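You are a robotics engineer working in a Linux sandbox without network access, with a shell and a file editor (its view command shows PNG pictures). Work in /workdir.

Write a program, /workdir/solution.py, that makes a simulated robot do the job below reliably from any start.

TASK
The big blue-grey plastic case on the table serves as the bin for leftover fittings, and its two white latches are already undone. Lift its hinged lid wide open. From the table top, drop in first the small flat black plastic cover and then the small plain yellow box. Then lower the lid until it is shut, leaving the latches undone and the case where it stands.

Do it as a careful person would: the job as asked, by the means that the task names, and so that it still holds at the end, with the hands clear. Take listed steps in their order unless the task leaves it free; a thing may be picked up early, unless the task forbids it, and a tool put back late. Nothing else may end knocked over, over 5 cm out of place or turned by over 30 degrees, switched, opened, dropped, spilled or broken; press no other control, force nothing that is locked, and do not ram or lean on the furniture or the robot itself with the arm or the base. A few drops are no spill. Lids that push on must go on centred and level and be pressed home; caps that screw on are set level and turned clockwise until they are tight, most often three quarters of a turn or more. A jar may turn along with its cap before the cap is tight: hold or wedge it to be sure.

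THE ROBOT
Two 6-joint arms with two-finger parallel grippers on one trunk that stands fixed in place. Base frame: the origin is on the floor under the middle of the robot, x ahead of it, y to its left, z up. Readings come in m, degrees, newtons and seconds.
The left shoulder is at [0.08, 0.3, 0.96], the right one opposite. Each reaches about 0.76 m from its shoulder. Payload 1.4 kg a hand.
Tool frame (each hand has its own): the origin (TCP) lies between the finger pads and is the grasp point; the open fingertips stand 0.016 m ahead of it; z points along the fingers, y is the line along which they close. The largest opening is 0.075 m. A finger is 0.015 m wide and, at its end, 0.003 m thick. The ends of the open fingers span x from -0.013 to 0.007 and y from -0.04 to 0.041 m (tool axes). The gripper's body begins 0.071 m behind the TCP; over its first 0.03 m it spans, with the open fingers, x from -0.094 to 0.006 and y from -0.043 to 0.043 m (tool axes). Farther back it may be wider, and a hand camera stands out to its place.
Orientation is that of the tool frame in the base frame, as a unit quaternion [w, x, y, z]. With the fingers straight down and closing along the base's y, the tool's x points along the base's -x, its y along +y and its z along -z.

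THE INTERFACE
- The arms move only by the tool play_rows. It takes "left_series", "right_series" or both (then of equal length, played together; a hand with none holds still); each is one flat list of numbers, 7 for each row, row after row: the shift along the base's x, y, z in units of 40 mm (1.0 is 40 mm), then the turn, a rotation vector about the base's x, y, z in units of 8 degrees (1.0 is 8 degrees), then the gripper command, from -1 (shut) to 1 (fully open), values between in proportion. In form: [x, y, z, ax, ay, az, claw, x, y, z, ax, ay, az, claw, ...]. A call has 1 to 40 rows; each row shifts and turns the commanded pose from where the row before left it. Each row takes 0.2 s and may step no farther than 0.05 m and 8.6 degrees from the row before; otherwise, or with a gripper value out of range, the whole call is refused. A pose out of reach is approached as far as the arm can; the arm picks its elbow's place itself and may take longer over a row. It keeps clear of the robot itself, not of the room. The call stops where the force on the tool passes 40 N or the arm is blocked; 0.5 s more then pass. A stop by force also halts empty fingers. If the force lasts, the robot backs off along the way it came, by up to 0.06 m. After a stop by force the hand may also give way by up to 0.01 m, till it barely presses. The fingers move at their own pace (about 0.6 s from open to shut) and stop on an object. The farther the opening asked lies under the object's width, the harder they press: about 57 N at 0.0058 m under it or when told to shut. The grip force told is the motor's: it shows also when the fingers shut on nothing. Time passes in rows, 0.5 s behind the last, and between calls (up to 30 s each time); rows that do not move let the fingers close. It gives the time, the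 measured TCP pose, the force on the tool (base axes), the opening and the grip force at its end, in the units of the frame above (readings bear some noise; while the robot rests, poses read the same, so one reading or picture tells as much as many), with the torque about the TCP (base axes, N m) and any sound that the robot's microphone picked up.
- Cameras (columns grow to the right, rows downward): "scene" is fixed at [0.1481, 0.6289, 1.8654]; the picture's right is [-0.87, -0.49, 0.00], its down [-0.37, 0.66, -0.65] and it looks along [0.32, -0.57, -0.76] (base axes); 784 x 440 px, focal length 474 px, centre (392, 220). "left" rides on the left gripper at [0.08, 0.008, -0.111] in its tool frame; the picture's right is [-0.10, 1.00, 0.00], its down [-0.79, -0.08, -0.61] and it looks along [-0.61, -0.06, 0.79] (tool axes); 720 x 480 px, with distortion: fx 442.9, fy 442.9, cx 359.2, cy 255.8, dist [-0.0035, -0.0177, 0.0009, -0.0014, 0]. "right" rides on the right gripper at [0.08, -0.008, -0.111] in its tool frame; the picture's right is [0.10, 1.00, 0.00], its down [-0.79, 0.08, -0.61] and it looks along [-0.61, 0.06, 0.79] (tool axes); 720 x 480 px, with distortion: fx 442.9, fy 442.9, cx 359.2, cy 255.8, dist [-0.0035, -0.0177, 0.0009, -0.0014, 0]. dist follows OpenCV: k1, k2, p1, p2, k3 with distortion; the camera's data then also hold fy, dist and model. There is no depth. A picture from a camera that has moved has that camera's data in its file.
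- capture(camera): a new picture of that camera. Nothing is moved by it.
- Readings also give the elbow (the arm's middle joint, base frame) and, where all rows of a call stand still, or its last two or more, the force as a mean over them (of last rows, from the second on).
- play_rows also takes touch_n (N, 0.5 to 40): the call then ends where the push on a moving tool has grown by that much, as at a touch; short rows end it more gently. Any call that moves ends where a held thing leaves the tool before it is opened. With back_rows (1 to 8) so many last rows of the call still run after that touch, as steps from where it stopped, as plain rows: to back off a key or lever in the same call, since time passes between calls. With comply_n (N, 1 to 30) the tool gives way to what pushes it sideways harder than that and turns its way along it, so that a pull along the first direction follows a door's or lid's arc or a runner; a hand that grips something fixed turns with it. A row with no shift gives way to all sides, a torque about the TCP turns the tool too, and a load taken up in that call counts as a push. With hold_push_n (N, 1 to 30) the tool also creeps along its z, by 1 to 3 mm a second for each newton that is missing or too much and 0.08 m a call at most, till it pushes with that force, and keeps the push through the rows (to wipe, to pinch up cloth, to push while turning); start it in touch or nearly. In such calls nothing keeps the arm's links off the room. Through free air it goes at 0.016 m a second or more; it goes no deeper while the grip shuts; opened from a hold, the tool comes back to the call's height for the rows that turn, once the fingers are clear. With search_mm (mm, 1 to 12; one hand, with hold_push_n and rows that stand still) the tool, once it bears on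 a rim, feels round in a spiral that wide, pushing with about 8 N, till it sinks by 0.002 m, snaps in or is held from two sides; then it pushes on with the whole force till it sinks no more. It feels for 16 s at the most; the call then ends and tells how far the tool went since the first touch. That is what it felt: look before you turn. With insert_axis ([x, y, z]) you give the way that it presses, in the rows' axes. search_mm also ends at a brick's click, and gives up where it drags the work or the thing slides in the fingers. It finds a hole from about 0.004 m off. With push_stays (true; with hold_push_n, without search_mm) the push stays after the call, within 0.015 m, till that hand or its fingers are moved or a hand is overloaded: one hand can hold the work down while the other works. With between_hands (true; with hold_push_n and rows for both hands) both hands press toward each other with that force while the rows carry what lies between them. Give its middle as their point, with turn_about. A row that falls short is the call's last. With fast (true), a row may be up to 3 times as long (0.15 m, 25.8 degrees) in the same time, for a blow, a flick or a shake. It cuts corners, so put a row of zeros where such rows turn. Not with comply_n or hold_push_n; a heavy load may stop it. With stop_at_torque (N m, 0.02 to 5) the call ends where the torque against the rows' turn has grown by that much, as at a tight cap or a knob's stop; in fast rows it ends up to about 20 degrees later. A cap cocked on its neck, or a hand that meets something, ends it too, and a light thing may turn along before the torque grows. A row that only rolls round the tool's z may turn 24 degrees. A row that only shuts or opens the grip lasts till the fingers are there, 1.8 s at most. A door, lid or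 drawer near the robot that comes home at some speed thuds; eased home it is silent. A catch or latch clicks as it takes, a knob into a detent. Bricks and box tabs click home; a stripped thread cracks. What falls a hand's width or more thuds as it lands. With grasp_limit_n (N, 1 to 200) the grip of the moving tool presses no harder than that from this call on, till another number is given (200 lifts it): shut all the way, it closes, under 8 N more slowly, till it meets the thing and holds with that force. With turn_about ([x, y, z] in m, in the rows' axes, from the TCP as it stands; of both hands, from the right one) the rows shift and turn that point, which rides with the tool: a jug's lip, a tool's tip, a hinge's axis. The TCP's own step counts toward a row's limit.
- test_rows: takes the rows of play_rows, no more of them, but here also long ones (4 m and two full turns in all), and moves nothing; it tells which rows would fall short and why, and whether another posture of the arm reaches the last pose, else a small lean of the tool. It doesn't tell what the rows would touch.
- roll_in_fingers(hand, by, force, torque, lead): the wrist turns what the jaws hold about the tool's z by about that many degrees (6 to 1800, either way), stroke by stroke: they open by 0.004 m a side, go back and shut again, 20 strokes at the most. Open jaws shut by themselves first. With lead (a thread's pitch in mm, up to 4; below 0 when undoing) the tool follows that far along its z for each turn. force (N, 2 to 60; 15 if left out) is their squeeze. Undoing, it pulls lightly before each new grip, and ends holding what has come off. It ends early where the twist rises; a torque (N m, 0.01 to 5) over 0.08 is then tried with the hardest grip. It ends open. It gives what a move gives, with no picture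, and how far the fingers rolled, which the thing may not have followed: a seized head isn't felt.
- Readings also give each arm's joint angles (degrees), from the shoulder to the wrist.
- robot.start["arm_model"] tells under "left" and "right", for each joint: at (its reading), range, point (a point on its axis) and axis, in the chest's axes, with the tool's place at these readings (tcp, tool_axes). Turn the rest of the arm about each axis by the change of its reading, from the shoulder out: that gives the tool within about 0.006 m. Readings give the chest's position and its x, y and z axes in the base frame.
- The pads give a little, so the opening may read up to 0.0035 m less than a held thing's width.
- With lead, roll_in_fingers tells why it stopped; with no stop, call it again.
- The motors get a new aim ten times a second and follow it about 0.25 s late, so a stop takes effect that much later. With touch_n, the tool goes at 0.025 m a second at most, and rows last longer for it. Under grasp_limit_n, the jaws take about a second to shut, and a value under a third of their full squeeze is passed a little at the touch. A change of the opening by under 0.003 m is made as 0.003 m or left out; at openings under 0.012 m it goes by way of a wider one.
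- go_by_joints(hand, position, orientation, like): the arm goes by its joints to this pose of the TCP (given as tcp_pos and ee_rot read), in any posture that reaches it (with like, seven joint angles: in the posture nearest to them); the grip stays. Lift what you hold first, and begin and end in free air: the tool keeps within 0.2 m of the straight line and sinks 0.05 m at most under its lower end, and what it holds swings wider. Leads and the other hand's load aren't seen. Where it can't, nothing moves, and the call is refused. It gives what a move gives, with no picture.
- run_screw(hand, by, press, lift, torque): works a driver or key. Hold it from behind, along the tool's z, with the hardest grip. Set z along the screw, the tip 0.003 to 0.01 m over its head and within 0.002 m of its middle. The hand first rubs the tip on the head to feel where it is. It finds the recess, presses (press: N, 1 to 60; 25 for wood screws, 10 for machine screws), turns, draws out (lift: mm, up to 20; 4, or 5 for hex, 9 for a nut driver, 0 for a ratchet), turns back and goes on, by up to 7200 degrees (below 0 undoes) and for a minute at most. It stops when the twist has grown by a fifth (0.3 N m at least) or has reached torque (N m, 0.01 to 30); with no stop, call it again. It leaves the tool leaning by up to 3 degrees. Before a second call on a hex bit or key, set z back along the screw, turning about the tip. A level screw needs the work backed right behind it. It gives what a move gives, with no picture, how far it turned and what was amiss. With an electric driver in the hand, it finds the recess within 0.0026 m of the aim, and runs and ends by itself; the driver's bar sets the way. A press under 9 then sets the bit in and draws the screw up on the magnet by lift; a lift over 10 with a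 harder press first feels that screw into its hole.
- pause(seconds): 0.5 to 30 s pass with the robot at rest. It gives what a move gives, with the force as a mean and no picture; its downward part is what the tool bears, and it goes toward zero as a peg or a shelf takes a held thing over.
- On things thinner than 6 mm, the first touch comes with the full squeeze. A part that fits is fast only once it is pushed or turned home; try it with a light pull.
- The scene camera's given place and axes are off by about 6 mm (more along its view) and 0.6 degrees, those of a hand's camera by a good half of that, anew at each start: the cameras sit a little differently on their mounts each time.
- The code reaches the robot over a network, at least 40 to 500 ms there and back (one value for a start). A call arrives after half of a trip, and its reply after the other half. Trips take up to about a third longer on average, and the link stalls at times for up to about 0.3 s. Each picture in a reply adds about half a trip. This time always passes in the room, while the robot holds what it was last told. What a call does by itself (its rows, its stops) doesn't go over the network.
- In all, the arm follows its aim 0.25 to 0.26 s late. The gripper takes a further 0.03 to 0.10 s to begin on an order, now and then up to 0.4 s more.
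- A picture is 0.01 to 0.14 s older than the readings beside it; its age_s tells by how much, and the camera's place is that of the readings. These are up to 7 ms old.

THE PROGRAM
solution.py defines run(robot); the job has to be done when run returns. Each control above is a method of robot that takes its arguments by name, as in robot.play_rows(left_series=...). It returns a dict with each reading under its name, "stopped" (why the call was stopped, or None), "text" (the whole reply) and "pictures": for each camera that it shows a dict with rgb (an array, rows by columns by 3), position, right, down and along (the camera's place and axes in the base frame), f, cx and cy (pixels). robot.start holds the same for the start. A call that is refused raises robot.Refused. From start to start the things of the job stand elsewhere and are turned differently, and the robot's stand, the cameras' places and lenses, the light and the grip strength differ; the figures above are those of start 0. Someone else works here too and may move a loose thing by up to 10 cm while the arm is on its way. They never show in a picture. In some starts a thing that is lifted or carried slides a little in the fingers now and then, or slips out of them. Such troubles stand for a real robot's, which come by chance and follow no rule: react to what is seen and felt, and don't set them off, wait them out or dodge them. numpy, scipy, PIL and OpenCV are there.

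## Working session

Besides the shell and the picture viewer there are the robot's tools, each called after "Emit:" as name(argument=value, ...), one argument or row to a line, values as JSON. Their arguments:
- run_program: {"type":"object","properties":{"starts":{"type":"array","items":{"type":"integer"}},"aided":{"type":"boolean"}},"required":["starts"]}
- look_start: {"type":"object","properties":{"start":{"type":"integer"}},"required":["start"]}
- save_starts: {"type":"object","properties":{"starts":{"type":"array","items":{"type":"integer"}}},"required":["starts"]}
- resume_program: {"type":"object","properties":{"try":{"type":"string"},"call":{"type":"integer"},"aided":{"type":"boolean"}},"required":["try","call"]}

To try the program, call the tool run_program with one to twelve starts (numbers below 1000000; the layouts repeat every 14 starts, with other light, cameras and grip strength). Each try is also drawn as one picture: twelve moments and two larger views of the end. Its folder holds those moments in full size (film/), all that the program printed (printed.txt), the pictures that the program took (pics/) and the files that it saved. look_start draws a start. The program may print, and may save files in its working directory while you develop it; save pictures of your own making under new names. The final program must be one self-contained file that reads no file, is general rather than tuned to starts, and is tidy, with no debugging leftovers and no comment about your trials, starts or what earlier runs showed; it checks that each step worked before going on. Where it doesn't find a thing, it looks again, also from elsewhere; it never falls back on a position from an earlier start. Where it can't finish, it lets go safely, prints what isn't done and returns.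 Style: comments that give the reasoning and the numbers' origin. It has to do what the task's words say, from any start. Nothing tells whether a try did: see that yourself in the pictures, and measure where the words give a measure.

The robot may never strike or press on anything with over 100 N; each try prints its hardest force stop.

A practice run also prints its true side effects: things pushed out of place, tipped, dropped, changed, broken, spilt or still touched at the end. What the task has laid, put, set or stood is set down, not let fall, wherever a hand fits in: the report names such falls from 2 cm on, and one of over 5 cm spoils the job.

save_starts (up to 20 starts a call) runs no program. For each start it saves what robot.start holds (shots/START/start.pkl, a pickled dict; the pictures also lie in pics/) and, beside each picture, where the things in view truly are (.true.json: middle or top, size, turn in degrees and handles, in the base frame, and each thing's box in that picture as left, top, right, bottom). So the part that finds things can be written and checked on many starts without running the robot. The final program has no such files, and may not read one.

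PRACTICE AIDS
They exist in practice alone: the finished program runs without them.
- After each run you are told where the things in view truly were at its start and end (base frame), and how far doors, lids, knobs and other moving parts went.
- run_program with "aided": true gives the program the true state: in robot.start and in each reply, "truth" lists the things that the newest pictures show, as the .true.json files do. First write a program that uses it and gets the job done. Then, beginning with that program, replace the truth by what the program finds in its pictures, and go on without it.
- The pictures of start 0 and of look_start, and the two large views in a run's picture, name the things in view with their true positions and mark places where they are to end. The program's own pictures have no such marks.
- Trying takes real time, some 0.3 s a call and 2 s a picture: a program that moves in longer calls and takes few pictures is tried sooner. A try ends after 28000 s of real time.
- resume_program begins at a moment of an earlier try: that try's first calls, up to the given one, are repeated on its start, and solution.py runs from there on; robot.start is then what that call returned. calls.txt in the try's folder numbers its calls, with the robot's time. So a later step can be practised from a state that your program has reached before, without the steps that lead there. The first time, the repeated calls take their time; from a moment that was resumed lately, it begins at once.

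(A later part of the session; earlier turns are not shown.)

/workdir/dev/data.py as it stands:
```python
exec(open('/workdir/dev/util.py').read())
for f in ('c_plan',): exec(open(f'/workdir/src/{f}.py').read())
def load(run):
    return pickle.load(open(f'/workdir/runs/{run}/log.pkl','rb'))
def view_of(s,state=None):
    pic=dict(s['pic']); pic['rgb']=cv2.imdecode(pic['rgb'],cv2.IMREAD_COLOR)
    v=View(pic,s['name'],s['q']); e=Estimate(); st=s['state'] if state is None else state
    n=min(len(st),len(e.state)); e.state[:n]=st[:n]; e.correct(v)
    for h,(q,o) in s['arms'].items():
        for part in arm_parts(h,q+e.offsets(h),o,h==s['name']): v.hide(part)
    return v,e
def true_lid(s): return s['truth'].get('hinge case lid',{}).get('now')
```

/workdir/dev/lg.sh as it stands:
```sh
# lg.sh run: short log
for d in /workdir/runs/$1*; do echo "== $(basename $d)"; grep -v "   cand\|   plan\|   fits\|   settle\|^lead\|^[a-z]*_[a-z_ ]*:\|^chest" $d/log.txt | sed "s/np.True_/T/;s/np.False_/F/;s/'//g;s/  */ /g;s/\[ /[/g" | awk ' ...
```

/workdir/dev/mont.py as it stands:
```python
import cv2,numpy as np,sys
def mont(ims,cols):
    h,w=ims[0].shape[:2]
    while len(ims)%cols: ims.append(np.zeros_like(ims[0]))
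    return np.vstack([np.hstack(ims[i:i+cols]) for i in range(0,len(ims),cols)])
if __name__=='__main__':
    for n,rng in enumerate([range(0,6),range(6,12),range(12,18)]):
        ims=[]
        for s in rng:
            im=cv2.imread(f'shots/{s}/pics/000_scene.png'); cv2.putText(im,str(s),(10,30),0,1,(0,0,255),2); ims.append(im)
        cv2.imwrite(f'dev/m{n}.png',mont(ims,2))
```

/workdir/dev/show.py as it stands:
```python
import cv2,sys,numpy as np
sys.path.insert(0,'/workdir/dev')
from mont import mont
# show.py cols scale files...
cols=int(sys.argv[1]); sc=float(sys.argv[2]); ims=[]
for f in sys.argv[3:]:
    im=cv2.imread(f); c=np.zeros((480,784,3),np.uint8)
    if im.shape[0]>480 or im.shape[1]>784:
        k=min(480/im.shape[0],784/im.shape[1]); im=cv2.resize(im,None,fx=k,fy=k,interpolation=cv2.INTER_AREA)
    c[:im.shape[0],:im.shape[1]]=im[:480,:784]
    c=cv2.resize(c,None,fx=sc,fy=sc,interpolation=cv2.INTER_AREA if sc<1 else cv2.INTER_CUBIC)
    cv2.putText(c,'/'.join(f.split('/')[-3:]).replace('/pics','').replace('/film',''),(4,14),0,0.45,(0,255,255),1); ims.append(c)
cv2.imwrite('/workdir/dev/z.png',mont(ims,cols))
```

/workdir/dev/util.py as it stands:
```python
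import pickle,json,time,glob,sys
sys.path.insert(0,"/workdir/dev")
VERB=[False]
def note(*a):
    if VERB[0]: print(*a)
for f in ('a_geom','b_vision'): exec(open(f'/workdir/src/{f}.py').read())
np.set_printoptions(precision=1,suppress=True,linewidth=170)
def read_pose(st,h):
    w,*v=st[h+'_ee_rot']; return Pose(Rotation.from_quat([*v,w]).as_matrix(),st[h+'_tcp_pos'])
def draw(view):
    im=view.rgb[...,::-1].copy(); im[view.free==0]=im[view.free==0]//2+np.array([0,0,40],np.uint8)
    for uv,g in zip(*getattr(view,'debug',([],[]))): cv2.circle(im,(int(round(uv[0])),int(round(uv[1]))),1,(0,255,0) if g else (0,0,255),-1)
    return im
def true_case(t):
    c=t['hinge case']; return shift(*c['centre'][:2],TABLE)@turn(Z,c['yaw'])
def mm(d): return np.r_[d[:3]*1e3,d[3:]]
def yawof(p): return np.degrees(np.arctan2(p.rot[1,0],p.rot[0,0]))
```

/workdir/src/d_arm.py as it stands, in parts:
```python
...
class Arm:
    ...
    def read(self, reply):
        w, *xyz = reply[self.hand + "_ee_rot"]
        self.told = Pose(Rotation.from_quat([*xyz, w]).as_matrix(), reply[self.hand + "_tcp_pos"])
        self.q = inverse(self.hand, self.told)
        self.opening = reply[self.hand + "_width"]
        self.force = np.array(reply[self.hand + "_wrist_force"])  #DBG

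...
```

Emit:
run_program(
  starts=[0,1,2,3,4,19],
  aided=true,
)

```text
start 0: the program ran to its end; ended at 395 s after 178 calls; force stops 0; side effects: none; picture: runs/010_start0/film.png
truly, at the start (base frame, m): hinge case lid middle [0.57, 0.109, 0.994], turned to -0.0 degrees (shut 0.0, open 100.0); stay cover middle [0.384, -0.188, 0.888], turned 175.0 degrees; hinge case middle [0.57, 0.11, 0.93], turned -30.0 degrees; bit box middle [0.41, -0.06, 0.919], turned -180.0 degrees; hinge case right latch middle [0.574, -0.103, 0.952], turned to 80.0 degrees (shut 0.0, open 80.0); hinge case left latch middle [0.384, 0.007, 0.952], turned to 80.0 degrees (shut 0.0, open 80.0); socket parts drawer middle [0.524, 0.107, 0.749], slid to 0.0 (shut 0.0, open 0.372); pipe bender lever middle [0.532, 0.542, 0.945], turned to 0.0 degrees (shut 0.0, open 100.0); last length of the pipe in the bender middle [0.58, 0.524, 0.92], turned to 0.0 degrees (shut 0.0, open 30.0); breakers drawer middle [0.524, 0.562, 0.749], slid to 0.0 (shut 0.0, open 0.372); insulating tape middle [0.79, -0.11, 0.889], turned -90.0 degrees
truly, at the end (base frame, m): hinge case lid middle [0.57, 0.109, 0.994], turned to -0.0 degrees (shut 0.0, open 100.0); stay cover middle [0.586, 0.031, 0.896], turned 139.0 degrees; hinge case middle [0.57, 0.11, 0.93], turned -30.0 degrees; bit box middle [0.617, 0.134, 0.91], turned 153.0 degrees; pipe bender lever middle [0.532, 0.542, 0.945], turned to 0.0 degrees (shut 0.0, open 100.0); cup hinge middle [0.509, 0.252, 0.895], turned -36.0 degrees; last length of the pipe in the bender middle [0.58, 0.524, 0.92], turned to 0.0 degrees (shut 0.0, open 30.0); cup hinge middle [0.464, 0.174, 0.895], turned -28.0 degrees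; cup hinge middle [0.419, 0.096, 0.895], turned -29.0 degrees
truly, parts that move: hinge case lid turns from 0 (shut) to 100 (open) degrees: -0 at the start, -0 to 96.3 on the way, -0 at the end; hinge case right latch turns from 0 (shut) to 80 (open) degrees: 80 at the start, 80 to 80 on the way, 80 at the end; hinge case left latch turns from 0 (shut) to 80 (open) degrees: 80 at the start, 80 to 80 on the way, 80 at the end; socket parts drawer slides from 0 (shut) to 372 (open) mm: 0 at the start, 0 to 0 on the way, 0 at the end; pipe bender lever turns from 0 (shut) to 100 (open) degrees: 0 at the start, 0 to 0 on the way, 0 at the end; last length of the pipe in the bender turns from 0 (shut) to 30 (open) degrees: 0 at the start, 0 to 0 on the way, 0 at the end; breakers drawer slides from 0 (shut) to 372 (open) mm: 0 at the start, 0 to 0 on the way, 0 at the end
solution.py:679: RuntimeWarning: invalid value encountered in arcsin
  elevation = np.degrees(np.arcsin(-sight[:, 2]))

start 1: the program ran to its end; ended at 444 s after 161 calls; force stops 0; side effects: none; picture: runs/010_start1/film.png
truly, at the start (base frame, m): hinge case lid middle [0.57, 0.159, 0.994], turned to -0.0 degrees (shut 0.0, open 100.0); stay cover middle [0.373, -0.121, 0.888], turned 72.0 degrees; hinge case middle [0.57, 0.16, 0.93], turned -30.0 degrees; bit box middle [0.41, -0.01, 0.919], turned -180.0 degrees; hinge case right latch middle [0.574, -0.053, 0.952], turned to 80.0 degrees (shut 0.0, open 80.0); pipe bender lever middle [0.532, 0.592, 0.945], turned to 0.0 degrees (shut 0.0, open 100.0); hinge case left latch middle [0.384, 0.057, 0.952], turned to 80.0 degrees (shut 0.0, open 80.0); socket parts drawer middle [0.524, 0.157, 0.749], slid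 to 0.0 (shut 0.0, open 0.372); breakers drawer middle [0.524, 0.612, 0.749], slid to 0.0 (shut 0.0, open 0.372); small wall unit middle [0.41, -0.68, 0.725], turned -90.0 degrees
truly, at the end (base frame, m): hinge case lid middle [0.571, 0.159, 0.994], turned to -0.0 degrees (shut 0.0, open 100.0); stay cover middle [0.497, 0.267, 0.901], turned -33.0 degrees; hinge case middle [0.571, 0.16, 0.93], turned -30.0 degrees; bit box middle [0.595, 0.196, 0.911], turned -70.0 degrees; pipe bender lever middle [0.532, 0.592, 0.945], turned to 0.0 degrees (shut 0.0, open 100.0); cup hinge middle [0.511, 0.302, 0.895], turned -36.0 degrees; cup hinge middle [0.465, 0.223, 0.895], turned -28.0 degrees; cup hinge middle [0.42, 0.146, 0.895], turned -29.0 degrees; hinge case left latch middle [0.385, 0.057, 0.952], turned to 80.0 degrees (shut 0.0, open 80.0); cup hinge middle [0.615, 0.242, 0.895], turned -23.0 degrees; cup hinge middle [0.569, 0.164, 0.895], turned -35.0 degrees; small wall unit middle [0.41, -0.68, 0.725], turned -90.0 degrees
truly, parts that move: hinge case lid turns from 0 (shut) to 100 (open) degrees: -0 at the start, -0 to 96.8 on the way, -0 at the end; hinge case right latch turns from 0 (shut) to 80 (open) degrees: 80 at the start, 80 to 80 on the way, 80 at the end; pipe bender lever turns from 0 (shut) to 100 (open) degrees: 0 at the start, 0 to 0 on the way, 0 at the end; hinge case left latch turns from 0 (shut) to 80 (open) degrees: 80 at the start, 80 to 80 on the way, 80 at the end; socket parts drawer slides from 0 (shut) to 372 (open) mm: 0 at the start, 0 to 0 on the way, 0 at the end; breakers drawer slides from 0 (shut) to 372 (open) mm: 0 at the start, 0 to 0 on the way, 0 at the end

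start 2: the program ran to its end; ended at 457 s after 170 calls; force stops 0; side effects: none; picture: runs/010_start2/film.png
truly, at the start (base frame, m): hinge case lid middle [0.57, 0.159, 0.994], turned to -0.0 degrees (shut 0.0, open 100.0); stay cover middle [0.396, -0.116, 0.888], turned 12.0 degrees; hinge case middle [0.57, 0.16, 0.93], turned -30.0 degrees; bit box middle [0.41, -0.01, 0.919], turned -180.0 degrees; hinge case right latch middle [0.574, -0.053, 0.952], turned to 80.0 degrees (shut 0.0, open 80.0); pipe bender lever middle [0.532, 0.592, 0.945], turned to 0.0 degrees (shut 0.0, open 100.0); hinge case left latch middle [0.384, 0.057, 0.952], turned to 80.0 degrees (shut 0.0, open 80.0); socket parts drawer middle [0.524, 0.157, 0.749], slid to 0.0 (shut 0.0, open 0.372); last length of the pipe in the bender middle [0.58, 0.574, 0.92], turned to 0.0 degrees (shut 0.0, open 30.0); breakers drawer middle [0.524, 0.612, 0.749], slid to 0.0 (shut 0.0, open 0.372); small wall unit middle [0.41, -0.68, 0.725], turned -90.0 degrees
truly, at the end (base frame, m): hinge case lid middle [0.57, 0.16, 0.994], turned to -0.0 degrees (shut 0.0, open 100.0); stay cover middle [0.572, 0.102, 0.893], turned -62.0 degrees; hinge case middle [0.57, 0.16, 0.93], turned -30.0 degrees; bit box middle [0.479, 0.253, 0.917], turned 62.0 degrees; pipe bender lever middle [0.532, 0.592, 0.945], turned to 0.0 degrees (shut 0.0, open 100.0); cup hinge middle [0.514, 0.309, 0.895], turned -28.0 degrees; cup hinge middle [0.458, 0.217, 0.895], turned -28.0 degrees; last length of the pipe in the bender middle [0.58, 0.574, 0.92], turned to 0.0 degrees (shut 0.0, open 30.0); cup hinge middle [0.419, 0.146, 0.895], turned -29.0 degrees; cup hinge middle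 [0.612, 0.242, 0.895], turned -24.0 degrees; hinge case left latch middle [0.384, 0.058, 0.952], turned to 80.0 degrees (shut 0.0, open 80.0); cup hinge middle [0.568, 0.165, 0.895], turned -35.0 degrees; small wall unit middle [0.41, -0.68, 0.725], turned -90.0 degrees
truly, parts that move: hinge case lid turns from 0 (shut) to 100 (open) degrees: -0 at the start, -0 to 95.9 on the way, -0 at the end; hinge case right latch turns from 0 (shut) to 80 (open) degrees: 80 at the start, 80 to 80 on the way, 80 at the end; pipe bender lever turns from 0 (shut) to 100 (open) degrees: 0 at the start, 0 to 0 on the way, 0 at the end; hinge case left latch turns from 0 (shut) to 80 (open) degrees: 80 at the start, 80 to 80 on the way, 80 at the end; socket parts drawer slides from 0 (shut) to 372 (open) mm: 0 at the start, 0 to 0 on the way, 0 at the end; last length of the pipe in the bender turns from 0 (shut) to 30 (open) degrees: 0 at the start, 0 to 0 on the way, 0 at the end; breakers drawer slides from 0 (shut) to 372 (open) mm: 0 at the start, 0 to 0 on the way, 0 at the end; fourth length of the pipe in the bender turns from 0 (shut) to 23 (open) degrees: 0 at the start, 0 to 0 on the way, 0 at the end
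solution.py:679: RuntimeWarning: invalid value encountered in arcsin
  elevation = np.degrees(np.arcsin(-sight[:, 2]))

start 3: the program ran to its end; ended at 381 s after 152 calls; force stops 0; side effects: none; picture: runs/010_start3/film.png
truly, at the start (base frame, m): hinge case lid middle [0.62, 0.159, 0.994], turned to -0.0 degrees (shut 0.0, open 100.0); stay cover middle [0.471, -0.137, 0.888], turned 161.0 degrees; hinge case middle [0.62, 0.16, 0.93], turned -30.0 degrees; bit box middle [0.46, -0.01, 0.919], turned -180.0 degrees; hinge case left latch middle [0.434, 0.057, 0.952], turned to 80.0 degrees (shut 0.0, open 80.0); socket parts drawer middle [0.574, 0.157, 0.749], slid to 0.0 (shut 0.0, open 0.372); hinge case right latch middle [0.624, -0.053, 0.952], turned to 80.0 degrees (shut 0.0, open 80.0); pipe bender lever middle [0.582, 0.592, 0.945], turned to 0.0 degrees (shut 0.0, open 100.0); small wall unit middle [0.46, -0.68, 0.725], turned -90.0 degrees; last length of the pipe in the bender middle [0.63, 0.574, 0.92], turned to 0.0 degrees (shut 0.0, open 30.0); breakers drawer middle [0.574, 0.612, 0.749], slid to 0.0 (shut 0.0, open 0.372)
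truly, at the end (base frame, m): hinge case lid middle [0.62, 0.16, 0.994], turned to -0.0 degrees (shut 0.0, open 100.0); stay cover middle [0.655, 0.185, 0.9], turned 156.0 degrees; hinge case middle [0.62, 0.16, 0.93], turned -30.0 degrees; bit box middle [0.518, 0.162, 0.911], turned 145.0 degrees; pipe bender lever middle [0.582, 0.592, 0.945], turned to 0.0 degrees (shut 0.0, open 100.0); cup hinge middle [0.559, 0.302, 0.895], turned -36.0 degrees; cup hinge middle [0.514, 0.224, 0.895], turned -28.0 degrees; last length of the pipe in the bender middle [0.63, 0.574, 0.92], turned to 0.0 degrees (shut 0.0, open 30.0); fourth length of the pipe in the bender middle [0.63, 0.658, 0.92], turned to 0.0 degrees (shut 0.0, open 23.0); third length of the pipe in the bender middle [0.63, 0.681, 0.92], turned to 0.0 degrees (shut 0.0, open 23.0); hinge case left latch middle [0.434, 0.058, 0.952], turned to 80.0 degrees (shut 0.0, open 80.0)
truly, parts that move: hinge case lid turns from 0 (shut) to 100 (open) degrees: -0 at the start, -0 to 95.1 on the way, -0 at the end; hinge case left latch turns from 0 (shut) to 80 (open) degrees: 80 at the start, 80 to 80 on the way, 80 at the end; socket parts drawer slides from 0 (shut) to 372 (open) mm: 0 at the start, 0 to 0 on the way, 0 at the end; hinge case right latch turns from 0 (shut) to 80 (open) degrees: 80 at the start, 80 to 80 on the way, 80 at the end; pipe bender lever turns from 0 (shut) to 100 (open) degrees: 0 at the start, 0 to 0 on the way, 0 at the end; last length of the pipe in the bender turns from 0 (shut) to 30 (open) degrees: 0 at the start, 0 to 0 on the way, 0 at the end; breakers drawer slides from 0 (shut) to 372 (open) mm: 0 at the start, 0 to 0 on the way, 0 at the end; fourth length of the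 pipe in the bender turns from 0 (shut) to 23 (open) degrees: 0 at the start, 0 to 0 on the way, 0 at the end

start 4: the program ran to its end; ended at 357 s after 145 calls; force stops 0; side effects: none; picture: runs/010_start4/film.png
truly, at the start (base frame, m): hinge case lid middle [0.57, 0.109, 0.994], turned to -0.0 degrees (shut 0.0, open 100.0); stay cover middle [0.404, -0.172, 0.888], turned -165.0 degrees; hinge case middle [0.57, 0.11, 0.93], turned -30.0 degrees; bit box middle [0.41, -0.06, 0.919], turned -180.0 degrees; hinge case right latch middle [0.574, -0.103, 0.952], turned to 80.0 degrees (shut 0.0, open 80.0); hinge case left latch middle [0.384, 0.007, 0.952], turned to 80.0 degrees (shut 0.0, open 80.0); socket parts drawer middle [0.524, 0.107, 0.749], slid to 0.0 (shut 0.0, open 0.372); breakers drawer middle [0.524, 0.562, 0.749], slid to 0.0 (shut 0.0, open 0.372); insulating tape middle [0.79, -0.11, 0.889], turned -90.0 degrees
truly, at the end (base frame, m): hinge case lid middle [0.57, 0.109, 0.994], turned to -0.0 degrees (shut 0.0, open 100.0); stay cover middle [0.504, 0.177, 0.907], turned 133.0 degrees; hinge case middle [0.57, 0.11, 0.93], turned -30.0 degrees; bit box middle [0.662, 0.154, 0.924], turned -167.0 degrees; cup hinge middle [0.509, 0.252, 0.895], turned -36.0 degrees; cup hinge middle [0.464, 0.174, 0.895], turned -28.0 degrees; cup hinge middle [0.419, 0.096, 0.895], turned -29.0 degrees; cup hinge middle [0.614, 0.193, 0.895], turned -21.0 degrees
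truly, parts that move: hinge case lid turns from 0 (shut) to 100 (open) degrees: -0 at the start, -0 to 95.2 on the way, -0 at the end; hinge case right latch turns from 0 (shut) to 80 (open) degrees: 80 at the start, 80 to 80 on the way, 80 at the end; hinge case left latch turns from 0 (shut) to 80 (open) degrees: 80 at the start, 80 to 80 on the way, 80 at the end; socket parts drawer slides from 0 (shut) to 372 (open) mm: 0 at the start, 0 to 0 on the way, 0 at the end; breakers drawer slides from 0 (shut) to 372 (open) mm: 0 at the start, 0 to 0 on the way, 0 at the end; last length of the pipe in the bender turns from 0 (shut) to 30 (open) degrees: 0 at the start, 0 to 0 on the way, 0 at the end

start 19: the program ran to its end; ended at 395 s after 186 calls; force stops 0; side effects: none; picture: runs/010_start19/film.png
truly, at the start (base frame, m): hinge case lid middle [0.57, 0.109, 0.994], turned to -0.0 degrees (shut 0.0, open 100.0); stay cover middle [0.553, -0.163, 0.888], turned -30.0 degrees; hinge case middle [0.57, 0.11, 0.93], turned -30.0 degrees; bit box middle [0.41, -0.06, 0.919], turned -180.0 degrees; hinge case right latch middle [0.574, -0.103, 0.952], turned to 80.0 degrees (shut 0.0, open 80.0); hinge case left latch middle [0.384, 0.007, 0.952], turned to 80.0 degrees (shut 0.0, open 80.0); socket parts drawer middle [0.524, 0.107, 0.749], slid to 0.0 (shut 0.0, open 0.372); pipe bender lever middle [0.532, 0.542, 0.945], turned to 0.0 degrees (shut 0.0, open 100.0); last length of the pipe in the bender middle [0.58, 0.524, 0.92], turned to 0.0 degrees (shut 0.0, open 30.0); breakers drawer middle [0.524, 0.562, 0.749], slid to 0.0 (shut 0.0, open 0.372); fourth length of the pipe in the bender middle [0.58, 0.608, 0.92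], turned to 0.0 degrees (shut 0.0, open 23.0); insulating tape middle [0.79, -0.11, 0.889], turned -90.0 degrees
truly, at the end (base frame, m): hinge case lid middle [0.57, 0.11, 0.994], turned to -0.0 degrees (shut 0.0, open 100.0); stay cover middle [0.575, 0.066, 0.898], turned -36.0 degrees; hinge case middle [0.57, 0.11, 0.93], turned -30.0 degrees; bit box middle [0.64, 0.119, 0.9], turned -179.0 degrees; pipe bender lever middle [0.532, 0.542, 0.945], turned to 0.0 degrees (shut 0.0, open 100.0); last length of the pipe in the bender middle [0.58, 0.524, 0.92], turned to 0.0 degrees (shut 0.0, open 30.0); cup hinge middle [0.509, 0.252, 0.895], turned -36.0 degrees; fourth length of the pipe in the bender middle [0.58, 0.608, 0.92], turned to 0.0 degrees (shut 0.0, open 23.0); cup hinge middle [0.464, 0.174, 0.895], turned -28.0 degrees; cup hinge middle [0.419, 0.096, 0.895], turned -29.0 degrees; cup hinge middle [0.621, 0.198, 0.895], turned -25.0 degrees
truly, parts that move: hinge case lid turns from 0 (shut) to 100 (open) degrees: -0 at the start, -0 to 94.8 on the way, -0 at the end; hinge case right latch turns from 0 (shut) to 80 (open) degrees: 80 at the start, 80 to 80 on the way, 80 at the end; hinge case left latch turns from 0 (shut) to 80 (open) degrees: 80 at the start, 80 to 80 on the way, 80 at the end; socket parts drawer slides from 0 (shut) to 372 (open) mm: 0 at the start, 0 to 0 on the way, 0 at the end; pipe bender lever turns from 0 (shut) to 100 (open) degrees: 0 at the start, 0 to 0 on the way, 0 at the end; last length of the pipe in the bender turns from 0 (shut) to 30 (open) degrees: 0 at the start, 0 to 0 on the way, 0 at the end; breakers drawer slides from 0 (shut) to 372 (open) mm: 0 at the start, 0 to 0 on the way, 0 at the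 end; fourth length of the pipe in the bender turns from 0 (shut) to 23 (open) degrees: 0 at the start, 0 to 0 on the way, 0 at the end
```

```bash
cd /workdir; bash dev/lg.sh 010 | grep -v "^CAGE\|^GRIP" | cut -c1-200; grep -h "^CAGE\|^GRIP" runs/010*/log.txt | awk '{printf "%s %s; ",$1,$2}'; grep -h "lead right hook 5.9" runs/010*/log.txt
```

```text
== 010_start0
L1s:0/-0.0 L2r:0/-0.0 L3l:0/-0.0 L4l:0/-0.0 L5r:0/-0.0 L6r:0/-0.0 L7l:24.5/24.0 
L8s:96/95.8 
GLIMPSE yellow box (T, ([21. 15. 39.], [-51.8 -227.3 37.1], 35, err, [1.8 -0. -1.9], 5, 0))
L10r:96/95.8 
FIND yellow box [423.7 -60.6 917.1] (T, ([21. 15. 39.], [-52.6 -228.5 39.5], 30, err, [1. -1.3 0.5], 0, 0))
GLIMPSE black cover (T, ([40. 8. 20.], [250.9 -490.3 20.8], 135, err, [263. -139.2 12.8], -70, 0))
L12r:None/95.8 
FIND black cover [552.1 -440.6 900.8] (T, ([40. 8. 20.], [284.3 -377.3 19.8], 61, err, [296.4 -26.2 11.8], 36, 0))
PRE False [18.2 -4.9 1. 0. 0. -0.5] ([40. 8. 20.], [302.5 -372.2 20.8], 60, err, [314.6 -21.2 12.8], 35, 0)
L14r:None/95.8 
FIND black cover [638.1 -360. 899.8] (False, ([40. 8. 20.], [243.9 -394.5 19.3], -178, err, [256. -43.5 11.3], -23, 0))
L15r:None/95.8 
FIND black cover [594.5 -354.5 899.3] (False, ([40. 20. 8.], [224.5 -468.2 9.2], 141, err, [236.6 -117.1 1.2], -64, 0))
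L16r:None/95.8 
FIND black cover [540.5 -408.2 889.2] (False, ([40. 20. 8.], [216.9 -478.2 6.4], 142, err, [229. -127.1 -1.6], -63, 0))
L17r:96/95.8 
FIND black cover [462.9 -156. 900. ] (T, ([40. 20. 8.], [-8.7 -354.4 9.5], 25, err, [3.4 -3.4 1.5], 0, 0))
PRE True [-1.2 8. 1.2 0. 0. 0.4] ([40. 20. 8.], [-13.7 -348.1 10.7], 25, err, [-1.6 2.9 2.7], 0, 0)
STOP clock: 168.0
left joints allow a turn about the tools z of: [170.0, -60.0]
stopped in row 10 (left hand): the held thing left the tool; the commanded pose is now the measured one
PUT [-8.9 -350.2 120. ] [-245.1 -260.1 80.8 -10.3 -3.9 11.5] 0.0112 [-0.4 -0.4 -0.4] ([-5.8 -357.9 8. ], -165, 0, [0.88, 0.896])
L20r:96/95.8 
FIND black cover [399.4 -187.9 900. ] (T, ([40. 20. 8.], [-3.1 -361.6 8.9], -165, err, [2.7 -3.7 0.9], 0, 0))
PRE True [0.1 7.7 1.6 0. 0. 0.1] ([40. 20. 8.], [-6.9 -354.8 10.5], -165, err, [-1.1 3. 2.5], 0, 0)
PUT [50.7 -59.8 31. ] [-4.6 3.4 -5.2 0.5 0.3 -0.2] 0.0398 [-6.1 2.5 -1.6] ([53.9 -61.3 30. ], 166, 1, [0.902, 0.919])
LIES ([53.4 -60.4 16. ], 169, 3, [0.885, 0.906]) None
L24r:96/95.8 
FIND yellow box [422.8 -61.2 919.5] (T, ([21. 15. 39.], [-53. -229.4 40.1], 30, err, [0.5 -2.2 1.1], 0, 0))
PRE True [-1.8 -0.7 1.3 0. 0. -0.5] ([21. 15. 39.], [-54.2 -230.9 41.5], 29, err, [-0.7 -3.7 2.5], -1, 0)
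PUT [-14.7 62.3 63.3] [-2.6 -4. -2.3 -0.2 -0.2 -0.3] 0.0419 [-5.7 -5.9 -0.2] ([-14.8 59.6 57. ], -109, 60, [0.899, 0.975])
LIES ([29.2 43.4 31. ], -177, 74, [0.885, 0.936]) None
L28r:96/95.8 L29l:96/95.8 
L30r:16/15.8 L31r:16/15.7 L32s:0/-0.0 L33r:0/-0.0 
solution.py:679: RuntimeWarning: invalid value encountered in arcsin
  elevation = np.degrees(np.arcsin(-sight[:, 2]))
== 010_start1
L1s:0/-0.0 L2r:0/-0.0 L3l:0/-0.0 L4l:0/-0.0 L5r:0/-0.0 L6r:0/-0.0 L7l:24.5/23.8 
L8s:96/96.8 
GLIMPSE yellow box (T, ([21. 15. 39.], [-53.2 -231.5 39.1], -159, err, [0.3 -4.2 0.1], -9, 0))
L10r:96/96.8 
FIND yellow box [419.8 -15.7 919.1] (T, ([21. 15. 39.], [-55.2 -229.6 41.9], 31, err, [-1.6 -2.4 2.9], 1, 0))
GLIMPSE black cover (T, ([40. 8. 20.], [-177.2 -95.3 20. ], 90, err, [-147.1 246.6 12. ], -12, 0))
L12l:96/96.8 
FIND black cover [380.1 165. 900. ] (T, ([40. 20. 8.], [-114.6 -112.9 11.3], -180, err, [-84.5 228.9 3.3], 78, 0))
PRE False [23.1 35.1 2.6 0. 0. 0.6] ([40. 20. 8.], [-111.8 -71. 14. ], -179, err, [-81.6 270.9 6. ], 79, 0)
L14l:96/96.8 
FIND black cover [424.2 117.8 891.3] (False, ([40. 8. 20.], [11.7 -103. 20.4], 176, err, [41.8 238.9 12.4], 74, 0))
L15l:96/96.8 
FIND black cover [539. 64.7 900.4] (False, ([40. 8. 20.], [11.3 -104.3 21.5], 178, err, [41.4 237.5 13.5], 76, 0))
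L16r:96/96.8 
FIND black cover [463. -107.5 900. ] (T, ([40. 20. 8.], [-29.2 -345.4 11.9], 101, err, [0.9 -3.5 3.9], -1, 0))
PRE True [-2.7 3. -1.7 0. 0. -0.1] ([40. 20. 8.], [-33. -344.1 10.2], 101, err, [-2.9 -2.2 2.2], -1, 0)
PUT [-119.1 4.1 67.3] [-2.8 2.1 4.7 0.1 -0.3 -0.3] 0.0394 [-5.4 -5.7 -1.2] ([-120.6 8.9 56. ], 5, 48, [0.907, 0.964])
LIES ([-118.5 55.2 21. ], -3, 169, [0.885, 0.916]) None
L20l:None/96.8 
FIND yellow box [419.8 -12.1 921.9] (T, ([21. 15. 39.], [-55.7 -226.8 39.8], 30, err, [-2.2 0.4 0.8], 0, 0))
PRE True [-2.9 -2. 1.1 0. 0. -0.7] ([21. 15. 39.], [-57.2 -230. 41. ], 29, err, [-3.7 -2.8 2. ], -1, 0)
PUT [8.8 28.7 60.4] [-3.9 0.4 -2.6 -0.5 0.7 -0.2] 0.0419 [-4.7 -4. -1.1] ([4.6 28.1 53. ], -50, 78, [0.901, 0.964])
LIES ([2.8 43.2 31. ], -40, 77, [0.885, 0.938]) None
L24r:96/96.8 L25l:96/96.8 
L26r:18/17.6 L27r:18/17.4 L28s:0/-0.0 L29r:0/-0.0 
== 010_start19
L1s:0/-0.0 L2r:0/-0.0 L3l:0/-0.0 L4l:None/-0.0 L5r:0/-0.0 L6r:None/-0.0 L7l:25.2/24.7 
L8s:94/94.7 
GLIMPSE yellow box (T, ([21. 15. 39.], [-52. -228. 37.4], 34, err, [1.6 -0.7 -1.6], 4, 0))
L10r:94/94.7 
FIND yellow box [412.6 -66.2 917.4] (T, ([21. 15. 39.], [-55.6 -230.6 42.9], 29, err, [-2. -3.4 3.9], -1, 0))
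GLIMPSE black cover (T, ([40. 8. 20.], [-198.6 233. 20.1], 110, err, [-320.3 477.9 12.1], -70, 0))
L12l:94/94.7 
FIND black cover [519.9 405.9 900.1] (T, ([40. 8. 20.], [-187.4 241.9 22.4], 112, err, [-309.2 486.9 14.4], -68, 0))
PRE True [1.5 -23.9 6.7 0. 0. -0.3] ([40. 8. 20.], [-174. 222.1 29.1], 112, err, [-295.8 467. 21.1], -68, 0)
L14l:None/94.7 
FIND black cover [529.7 409.8 902.4] (False, ([40. 20. 8.], [-205.8 241.4 8. ], 112, err, [-327.6 486.3 -0. ], -68, 0))
L15l:None/94.7 
FIND black cover [513.6 418.7 888. ] (False, ([40. 8. 20.], [-193.5 234. 20.3], 112, err, [-315.2 478.9 12.3], -68, 0))
L16r:94/94.7 
FIND black cover [447.2 -158.9 900. ] (T, ([40. 20. 8.], [121.1 -248.8 10.3], 179, err, [-0.7 -3.9 2.3], -1, 0))
PRE True [0.2 -0.4 2.1 0. 0. -0. ] ([40. 20. 8.], [121.5 -249. 12.4], 179, err, [-0.3 -4.1 4.4], -1, 0)
PUSHING [1.7 0.1 2.6 0.2 -1.2 0. ] [5. 1.2 7.9]
PULL [-70. 0. 0.] [-48.7 3.3 2.4 1.5 -5.1 -0. ] [4.8 0.9 5.8]
PULLED ([80.4 -265.3 8. ], 0, 0, [0.88, 0.896])
L20r:94/94.7 
FIND black cover [545.9 -169.7 890.3] (T, ([40. 20. 8.], [79.3 -266.6 9.7], 180, err, [-1.1 -1.3 1.7], 0, 0))
PRE True [3.9 -0.6 2.8 0. 0. 0.1] ([40. 20. 8.], [83. -265.1 12.5], -180, err, [2.6 0.3 4.5], 0, 0)
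PUT [28.9 -32.4 36.6] [-3. 3. 1.2 0.2 0.1 0. ] 0.0405 [-5.2 1.8 -1.1] ([29.8 -33.6 34. ], -5, 1, [0.905, 0.923])
LIES ([28.8 -31.9 18. ], -6, 7, [0.885, 0.91]) None
L24r:94/94.7 
FIND yellow box [405.3 -65.6 922.9] (T, ([21. 15. 39.], [-59.4 -229.1 42.6], 30, err, [-5.8 -1.8 3.6], 0, 0))
PRE True [1.5 0.3 -1.6 0. 0. -1. ] ([21. 15. 39.], [-58.3 -228. 41. ], 29, err, [-4.7 -0.8 2. ], -1, 0)
PUT [-17.8 64.5 63.7] [0.4 -3.2 -1.7 -0.3 0.7 -0.1] 0.0418 [-5.4 -6.1 -1. ] ([-14.2 64.6 59. ], -114, 59, [0.901, 0.977])
LIES ([56.1 42.8 20. ], -149, 90, [0.885, 0.915]) None
L28r:94/94.8 L29l:94/94.8 
L30r:18/17.3 L31r:18/17.2 L32s:0/-0.0 L33r:0/-0.0 
== 010_start2
L1s:0/-0.0 L2r:0/-0.0 L3l:0/-0.0 L4l:0/-0.0 L5r:0/-0.0 L6r:0/-0.0 L7l:24.5/24.2 
L8s:96/95.5 
GLIMPSE yellow box (T, ([21. 15. 39.], [-51.7 -230. 37.9], 28, err, [1.9 -2.8 -1.1], -2, 0))
L10r:96/95.5 
FIND yellow box [409.5 -21.7 917.9] (T, ([21. 15. 39.], [-53.7 -228.3 38.2], -150, err, [-0.2 -1.1 -0.8], 0, 0))
GLIMPSE black cover (T, ([40. 8. 20.], [-206.4 255.7 20.2], 113, err, [-193.7 581.7 12.2], 71, 0))
L12l:None/95.5 
FIND black cover [523.2 476.1 900.2] (False, ([40. 20. 8.], [-201. 249.7 8.7], 113, err, [-188.3 575.7 0.7], 71, 0))
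L13r:96/95.5 
FIND black cover [448.5 -114. 900. ] (False, ([40. 20. 8.], [-9.8 -324.8 7.7], 42, err, [2.9 1.2 -0.3], 0, 0))
L14r:None/95.5 
FIND black cover [396. -121.8 887.7] (False, ([40. 20. 8.], [-9.1 -325.3 8.6], 42, err, [3.6 0.7 0.6], 0, 0))
L15r:96/95.5 
FIND black cover [410.3 -21.6 900. ] (False, ([40. 8. 20.], [-123.6 -331.9 20.7], 74, err, [-110.9 -5.9 12.7], 32, 0))
L16r:96/95.5 
FIND black cover [294.5 -68.7 900.7] (False, ([40. 20. 8.], [-5.5 -422.6 9.2], 156, err, [7.2 -96.6 1.2], -66, 0))
L17r:None/95.5 
FIND black cover [349.6 -207.4 889.2] (False, ([40. 20. 8.], [-7.1 -333.9 9.7], 41, err, [5.5 -7.9 1.7], -1, 0))
L18r:None/95.5 
FIND black cover [572.2 -140.7 900. ] (False, ([40. 8. 20.], [13.8 -329.3 22.2], 43, err, [26.5 -3.3 14.2], 1, 0))
L19r:96/95.5 
FIND black cover [414. -137.1 902.2] (False, ([40. 20. 8.], [-7.4 -326.2 9.8], 41, err, [5.2 -0.2 1.8], -1, 0))
L20r:96/95.5 
FIND black cover [351. -160.8 900. ] (T, ([40. 20. 8.], [-11.5 -329. 8.9], 42, err, [1.2 -3. 0.9], 0, 0))
PRE True [0.5 5.5 4.3 0. 0. 0.7] ([40. 20. 8.], [-13.9 -324. 13.2], 43, err, [-1.2 2. 5.2], 1, 0)
PUT [15.9 -57.2 47. ] [-0.5 0.4 7.1 -0.3 -0.7 0.1] 0.04 [0.1 0.1 1.8] ([22.3 -58.7 44. ], -58, 8, [0.913, 0.935])
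LIES ([30.7 -49.2 13. ], -32, 0, [0.885, 0.901]) None
L24r:96/95.5 
FIND yellow box [407.9 -18.2 918.2] (T, ([21. 15. 39.], [-53.1 -228.2 38.7], 31, err, [0.5 -1. -0.3], 1, 0))
PRE True [-0.4 0. 0. 0. 0. -0.9] ([21. 15. 39.], [-53.4 -228.4 38.7], 30, err, [0.2 -1.2 -0.3], 0, 0)
PUT [-122.4 65.8 63.1] [-2.6 -1.9 -3.1 -0.7 0.3 0. ] 0.0418 [-5.7 -7.3 -1.7] ([-122.7 66.6 59. ], 84, 60, [0.9, 0.977])
LIES ([-124.8 34.2 37. ], 92, 73, [0.885, 0.949]) None
L28r:96/95.6 L29l:96/95.6 
L30r:17/16.9 L31r:17/16.7 L32s:0/-0.0 L33r:0/-0.0 
solution.py:679: RuntimeWarning: invalid value encountered in arcsin
  elevation = np.degrees(np.arcsin(-sight[:, 2]))
== 010_start3
L1s:0/-0.0 L2r:0/-0.0 L3l:0/-0.0 L4l:0/-0.0 L5r:0/-0.0 L6r:0/-0.0 L7l:24.3/24.1 
L8s:94/95.1 
GLIMPSE yellow box (T, ([21. 15. 39.], [-55.5 -226.1 38.2], 36, err, [-1.9 1.1 -0.8], 6, 0))
L10r:94/95.1 
FIND yellow box [459.5 -15.9 918.2] (T, ([21. 15. 39.], [-55.2 -229.7 40.2], 31, err, [-1.6 -2.4 1.2], 1, 0))
GLIMPSE black cover (T, ([40. 8. 20.], [-200.3 263.9 19.6], 112, err, [-219.8 595.6 11.6], -79, 0))
L12l:None/95.1 
FIND black cover [585. 479.4 899.6] (False, ([40. 8. 20.], [-217.5 300.2 24.1], 114, err, [-237. 631.9 16.1], -77, 0))
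L13l:None/95.1 
FIND black cover [588.8 519.4 904.1] (False, ([40. 20. 8.], [-206.9 270.4 9.5], 113, err, [-226.4 602.1 1.5], -78, 0))
L14r:94/95.1 
FIND black cover [499. -114.3 900. ] (T, ([40. 20. 8.], [22.3 -333. 3.6], -169, err, [2.8 -1.2 -4.4], 0, 0))
PRE True [2. 8.1 11.7 0. 0. 1.1] ([40. 20. 8.], [19.9 -324.9 15.3], -168, err, [0.4 6.8 7.3], 1, 0)
PUT [12.1 36.2 40.4] [-1.4 -1.2 3.4 0.1 -0.1 0.4] 0.0396 [-7.4 0.3 -1.6] ([17.2 26.1 40. ], -152, 1, [0.912, 0.929])
LIES ([17.8 39.2 20. ], -174, 10, [0.885, 0.914]) None
L18r:94/95.1 
FIND yellow box [456.8 -18.8 920.2] (T, ([21. 15. 39.], [-54.2 -230.3 40.6], 30, err, [-0.7 -3.1 1.6], 0, 0))
PRE True [0.2 -0.9 0.6 0. 0. -0.4] ([21. 15. 39.], [-53.5 -231. 41.1], 30, err, [0. -3.7 2.1], 0, 0)
PUT [-100.1 -75.7 77.3] [-5. -1. -3. -0.1 0.2 -0.1] 0.0418 [-5.2 -6.3 -2.8] ([-102.3 -72.9 80. ], 155, 26, [0.915, 1.004])
LIES ([-90.2 -49.8 32. ], 175, 72, [0.885, 0.938]) None
L22r:94/95.1 L23l:94/95.1 
L24r:17/16.9 L25r:18/16.7 L26s:0/-0.0 L27r:0/-0.0 
== 010_start4
L1s:0/-0.0 L2r:0/-0.0 L3l:0/-0.0 L4l:0/-0.0 L5r:0/-0.0 L6r:0/-0.0 L7l:25.0/24.7 
L8s:94/95.1 
GLIMPSE yellow box (T, ([21. 15. 39.], [-53.8 -228.5 37.6], 38, err, [-0.2 -1.3 -1.4], 8, 0))
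L10r:94/95.1 
FIND yellow box [415.2 -60.9 917.6] (T, ([21. 15. 39.], [-53.3 -229.4 40.7], 30, err, [0.2 -2.2 1.7], 0, 0))
GLIMPSE black cover (T, ([40. 8. 20.], [7.2 111.6 20. ], -174, err, [10. 438.8 12. ], -39, 0))
L12l:94/95.1 
FIND black cover [637.1 202.8 900. ] (False, ([40. 20. 8.], [-122. 121. 7.7], 173, err, [-119.2 448.2 -0.3], -52, 0))
L13l:94/95.1 
FIND black cover [529.5 278. 887.7] (False, ([40. 20. 8.], [-115.3 120.8 7.8], 180, err, [-112.6 448. -0.2], -45, 0))
L14r:94/95.1 
FIND black cover [455. -155.8 900. ] (T, ([40. 20. 8.], [1.9 -331.3 11. ], 45, err, [4.7 -4.1 3. ], 0, 0))
PRE True [-3.4 1.2 -3. 0. 0. 0. ] ([40. 20. 8.], [-1.6 -332. 8. ], 45, err, [1.1 -4.7 0. ], 0, 0)
PUT [-86.3 1.6 58.1] [-0.7 -3.4 3.6 0.2 -0.4 0.3] 0.0397 [-5.9 -5. -0.9] ([-84.5 4.3 54. ], 177, 41, [0.911, 0.958])
LIES ([-90.7 25. 27. ], 164, 27, [0.885, 0.929]) None
L18r:94/95.1 
FIND yellow box [413.4 -61.6 920.7] (T, ([21. 15. 39.], [-54. -228.8 38.7], 30, err, [-0.5 -1.6 -0.3], 0, 0))
PRE True [-0.6 -1.6 1.9 0. 0. -0.5] ([21. 15. 39.], [-53.7 -230.5 40.6], 30, err, [-0.2 -3.2 1.6], 0, 0)
PUT [25.1 56.7 59.8] [-1.7 -4.9 -6. -0.5 1.2 -0. ] 0.0418 [-7.2 -5. -2.1] ([25.7 57.5 56. ], -126, 58, [0.897, 0.974])
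LIES ([57.7 84.1 44. ], -137, 0, [0.885, 0.963]) None
L22r:94/95.2 L23l:94/95.2 
L24r:17/17.0 L25r:17/16.9 L26s:0/-0.0 L27r:0/-0.0 
CAGE 0.0265; GRIP 0.0398; GRIP 0.0398; GRIP 0.0419; CAGE 0.0265; CAGE 0.0266; GRIP 0.0397; GRIP 0.0419; CAGE 0.0234; CAGE 0.0267; GRIP 0.0405; GRIP 0.0418; CAGE 0.0265; CAGE 0.0266; GRIP 0.04; GRIP 0.0418; CAGE 0.0266; CAGE 0.0266; GRIP 0.0396; GRIP 0.0418; CAGE 0.0264; CAGE 0.0266; GRIP 0.0397; GRIP 0.0418; CAGE 0.0237; lead right hook 5.9 13.9 [ -1.7  -4.8 -32.3  -2.2   4.9  -0.4] [-4.6 -3.  -6.1] hook 7.5
lead right hook 5.9 13.9 [ -1.3  -5.3 -37.1  -2.9   5.4  -0.3] [-2.5 -2.6 -5.4] hook 6.6
lead right hook 5.9 13.9 [ -0.7  -4.5 -30.4  -2.    5.   -0.1] [-3.1 -3.  -5.6] hook 7.9
lead right hook 5.9 13.9 [ -2.8  -5.4 -40.   -3.    5.6  -0.2] [-0.6 -3.  -5. ] hook 6.0
lead right hook 5.9 13.9 [ -0.8  -5.7 -37.7  -2.7   5.6  -0.2] [-4.3 -3.4 -5.9] hook 6.5
lead right hook 5.9 13.9 [ -1.6  -4.3 -33.4  -2.3   5.1  -0.2] [-0.4 -1.6 -5.1] hook 7.3
```

```bash
cd /workdir; python3 dev/show.py 3 0.8 runs/010_start0/v12t.jpg runs/010_start1/v12t.jpg runs/010_start19/v12t.jpg runs/010_start2/v{13t,14t,19t}.jpg runs/010_start3/v15t.jpg runs/010_start19/v{04,06}.jpg; grep "fits" runs/010_start19/log.txt | head -9 | cut -c1-100
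```

```text
   fits scene blue {0.0: (85, 1.0)}
   fits right black {0.1: (61, 0.76)}
   fits right blue {0.0: (95, 0.72)}
   fits left black {0.1: (78, 0.97)}
   fits left blue {0.0: (95, 0.83)}
   fits left blue {0.0: (39, 0.54)}
   fits right blue {0.0: (108, 0.58)}
   fits right blue {0.0: (91, 0.5)}
   fits left blue {0.0: (64, 0.81), 19.3: (74, 0.5), 21.3: (78, 0.52), 23.3: (75, 0.75), 25.3: (89, 
```

View /workdir/dev/z.png

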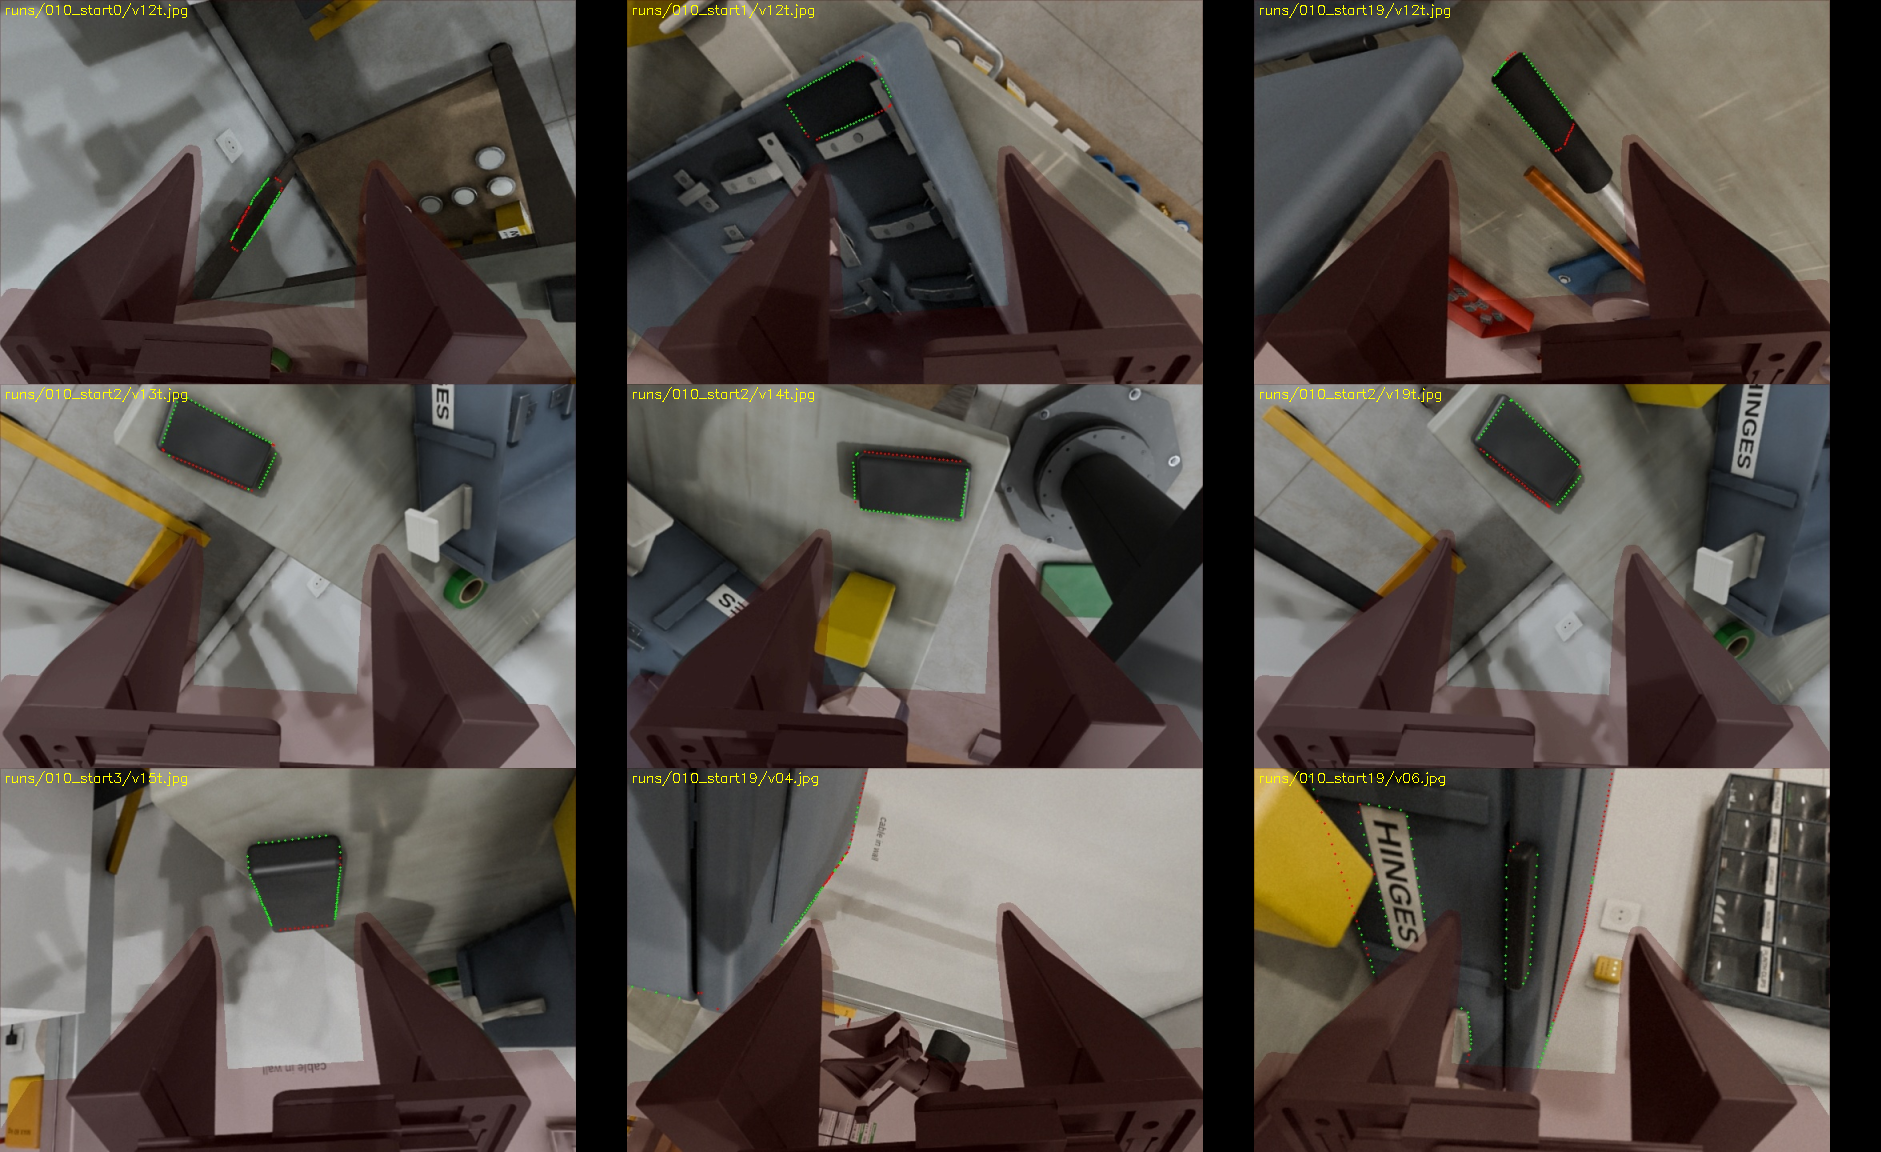

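```bash
cd /workdir; cat > dev/t3.py <<'EOF'
exec(open('/workdir/dev/data.py').read())
sh=load('010_start19')['shots']; fs=[]
for i in (1,3,4,5):
    v,e=view_of(sh[i],sh[i+1]['state'])
    cv2.imwrite(f'/tmp/m{i}.png',np.clip((v.maps['blue']+.5)*150,0,255).astype(np.uint8))
    if i==5: print(v.rgb[100,290:360:3].T, v.maps['blue'][100,290:360:3].round(2)*100)
EOF
python3 dev/t3.py; python3 dev/show.py 2 0.9 /tmp/m[1345].png
```

```text
[[53 49 45 44 42 41 30 12  4  4 16 27 21 20 19 18 19 20 26 30 26 19 22 33]
 [53 50 46 46 44 43 31 13  4  5 15 24 19 20 18 17 18 19 22 28 24 17 25 35]
 [54 49 44 48 43 40 30 16  6  4 12 23 17 17 16 15 17 17 20 24 20 17 24 34]] [ 51.  50.  41.  60.  43.  40.  46.  81.  71.  37. -15.  -2.  -6. -15. -14.   2.   5.  -4. -31. -20. -31.  15.  50.  53.]
```

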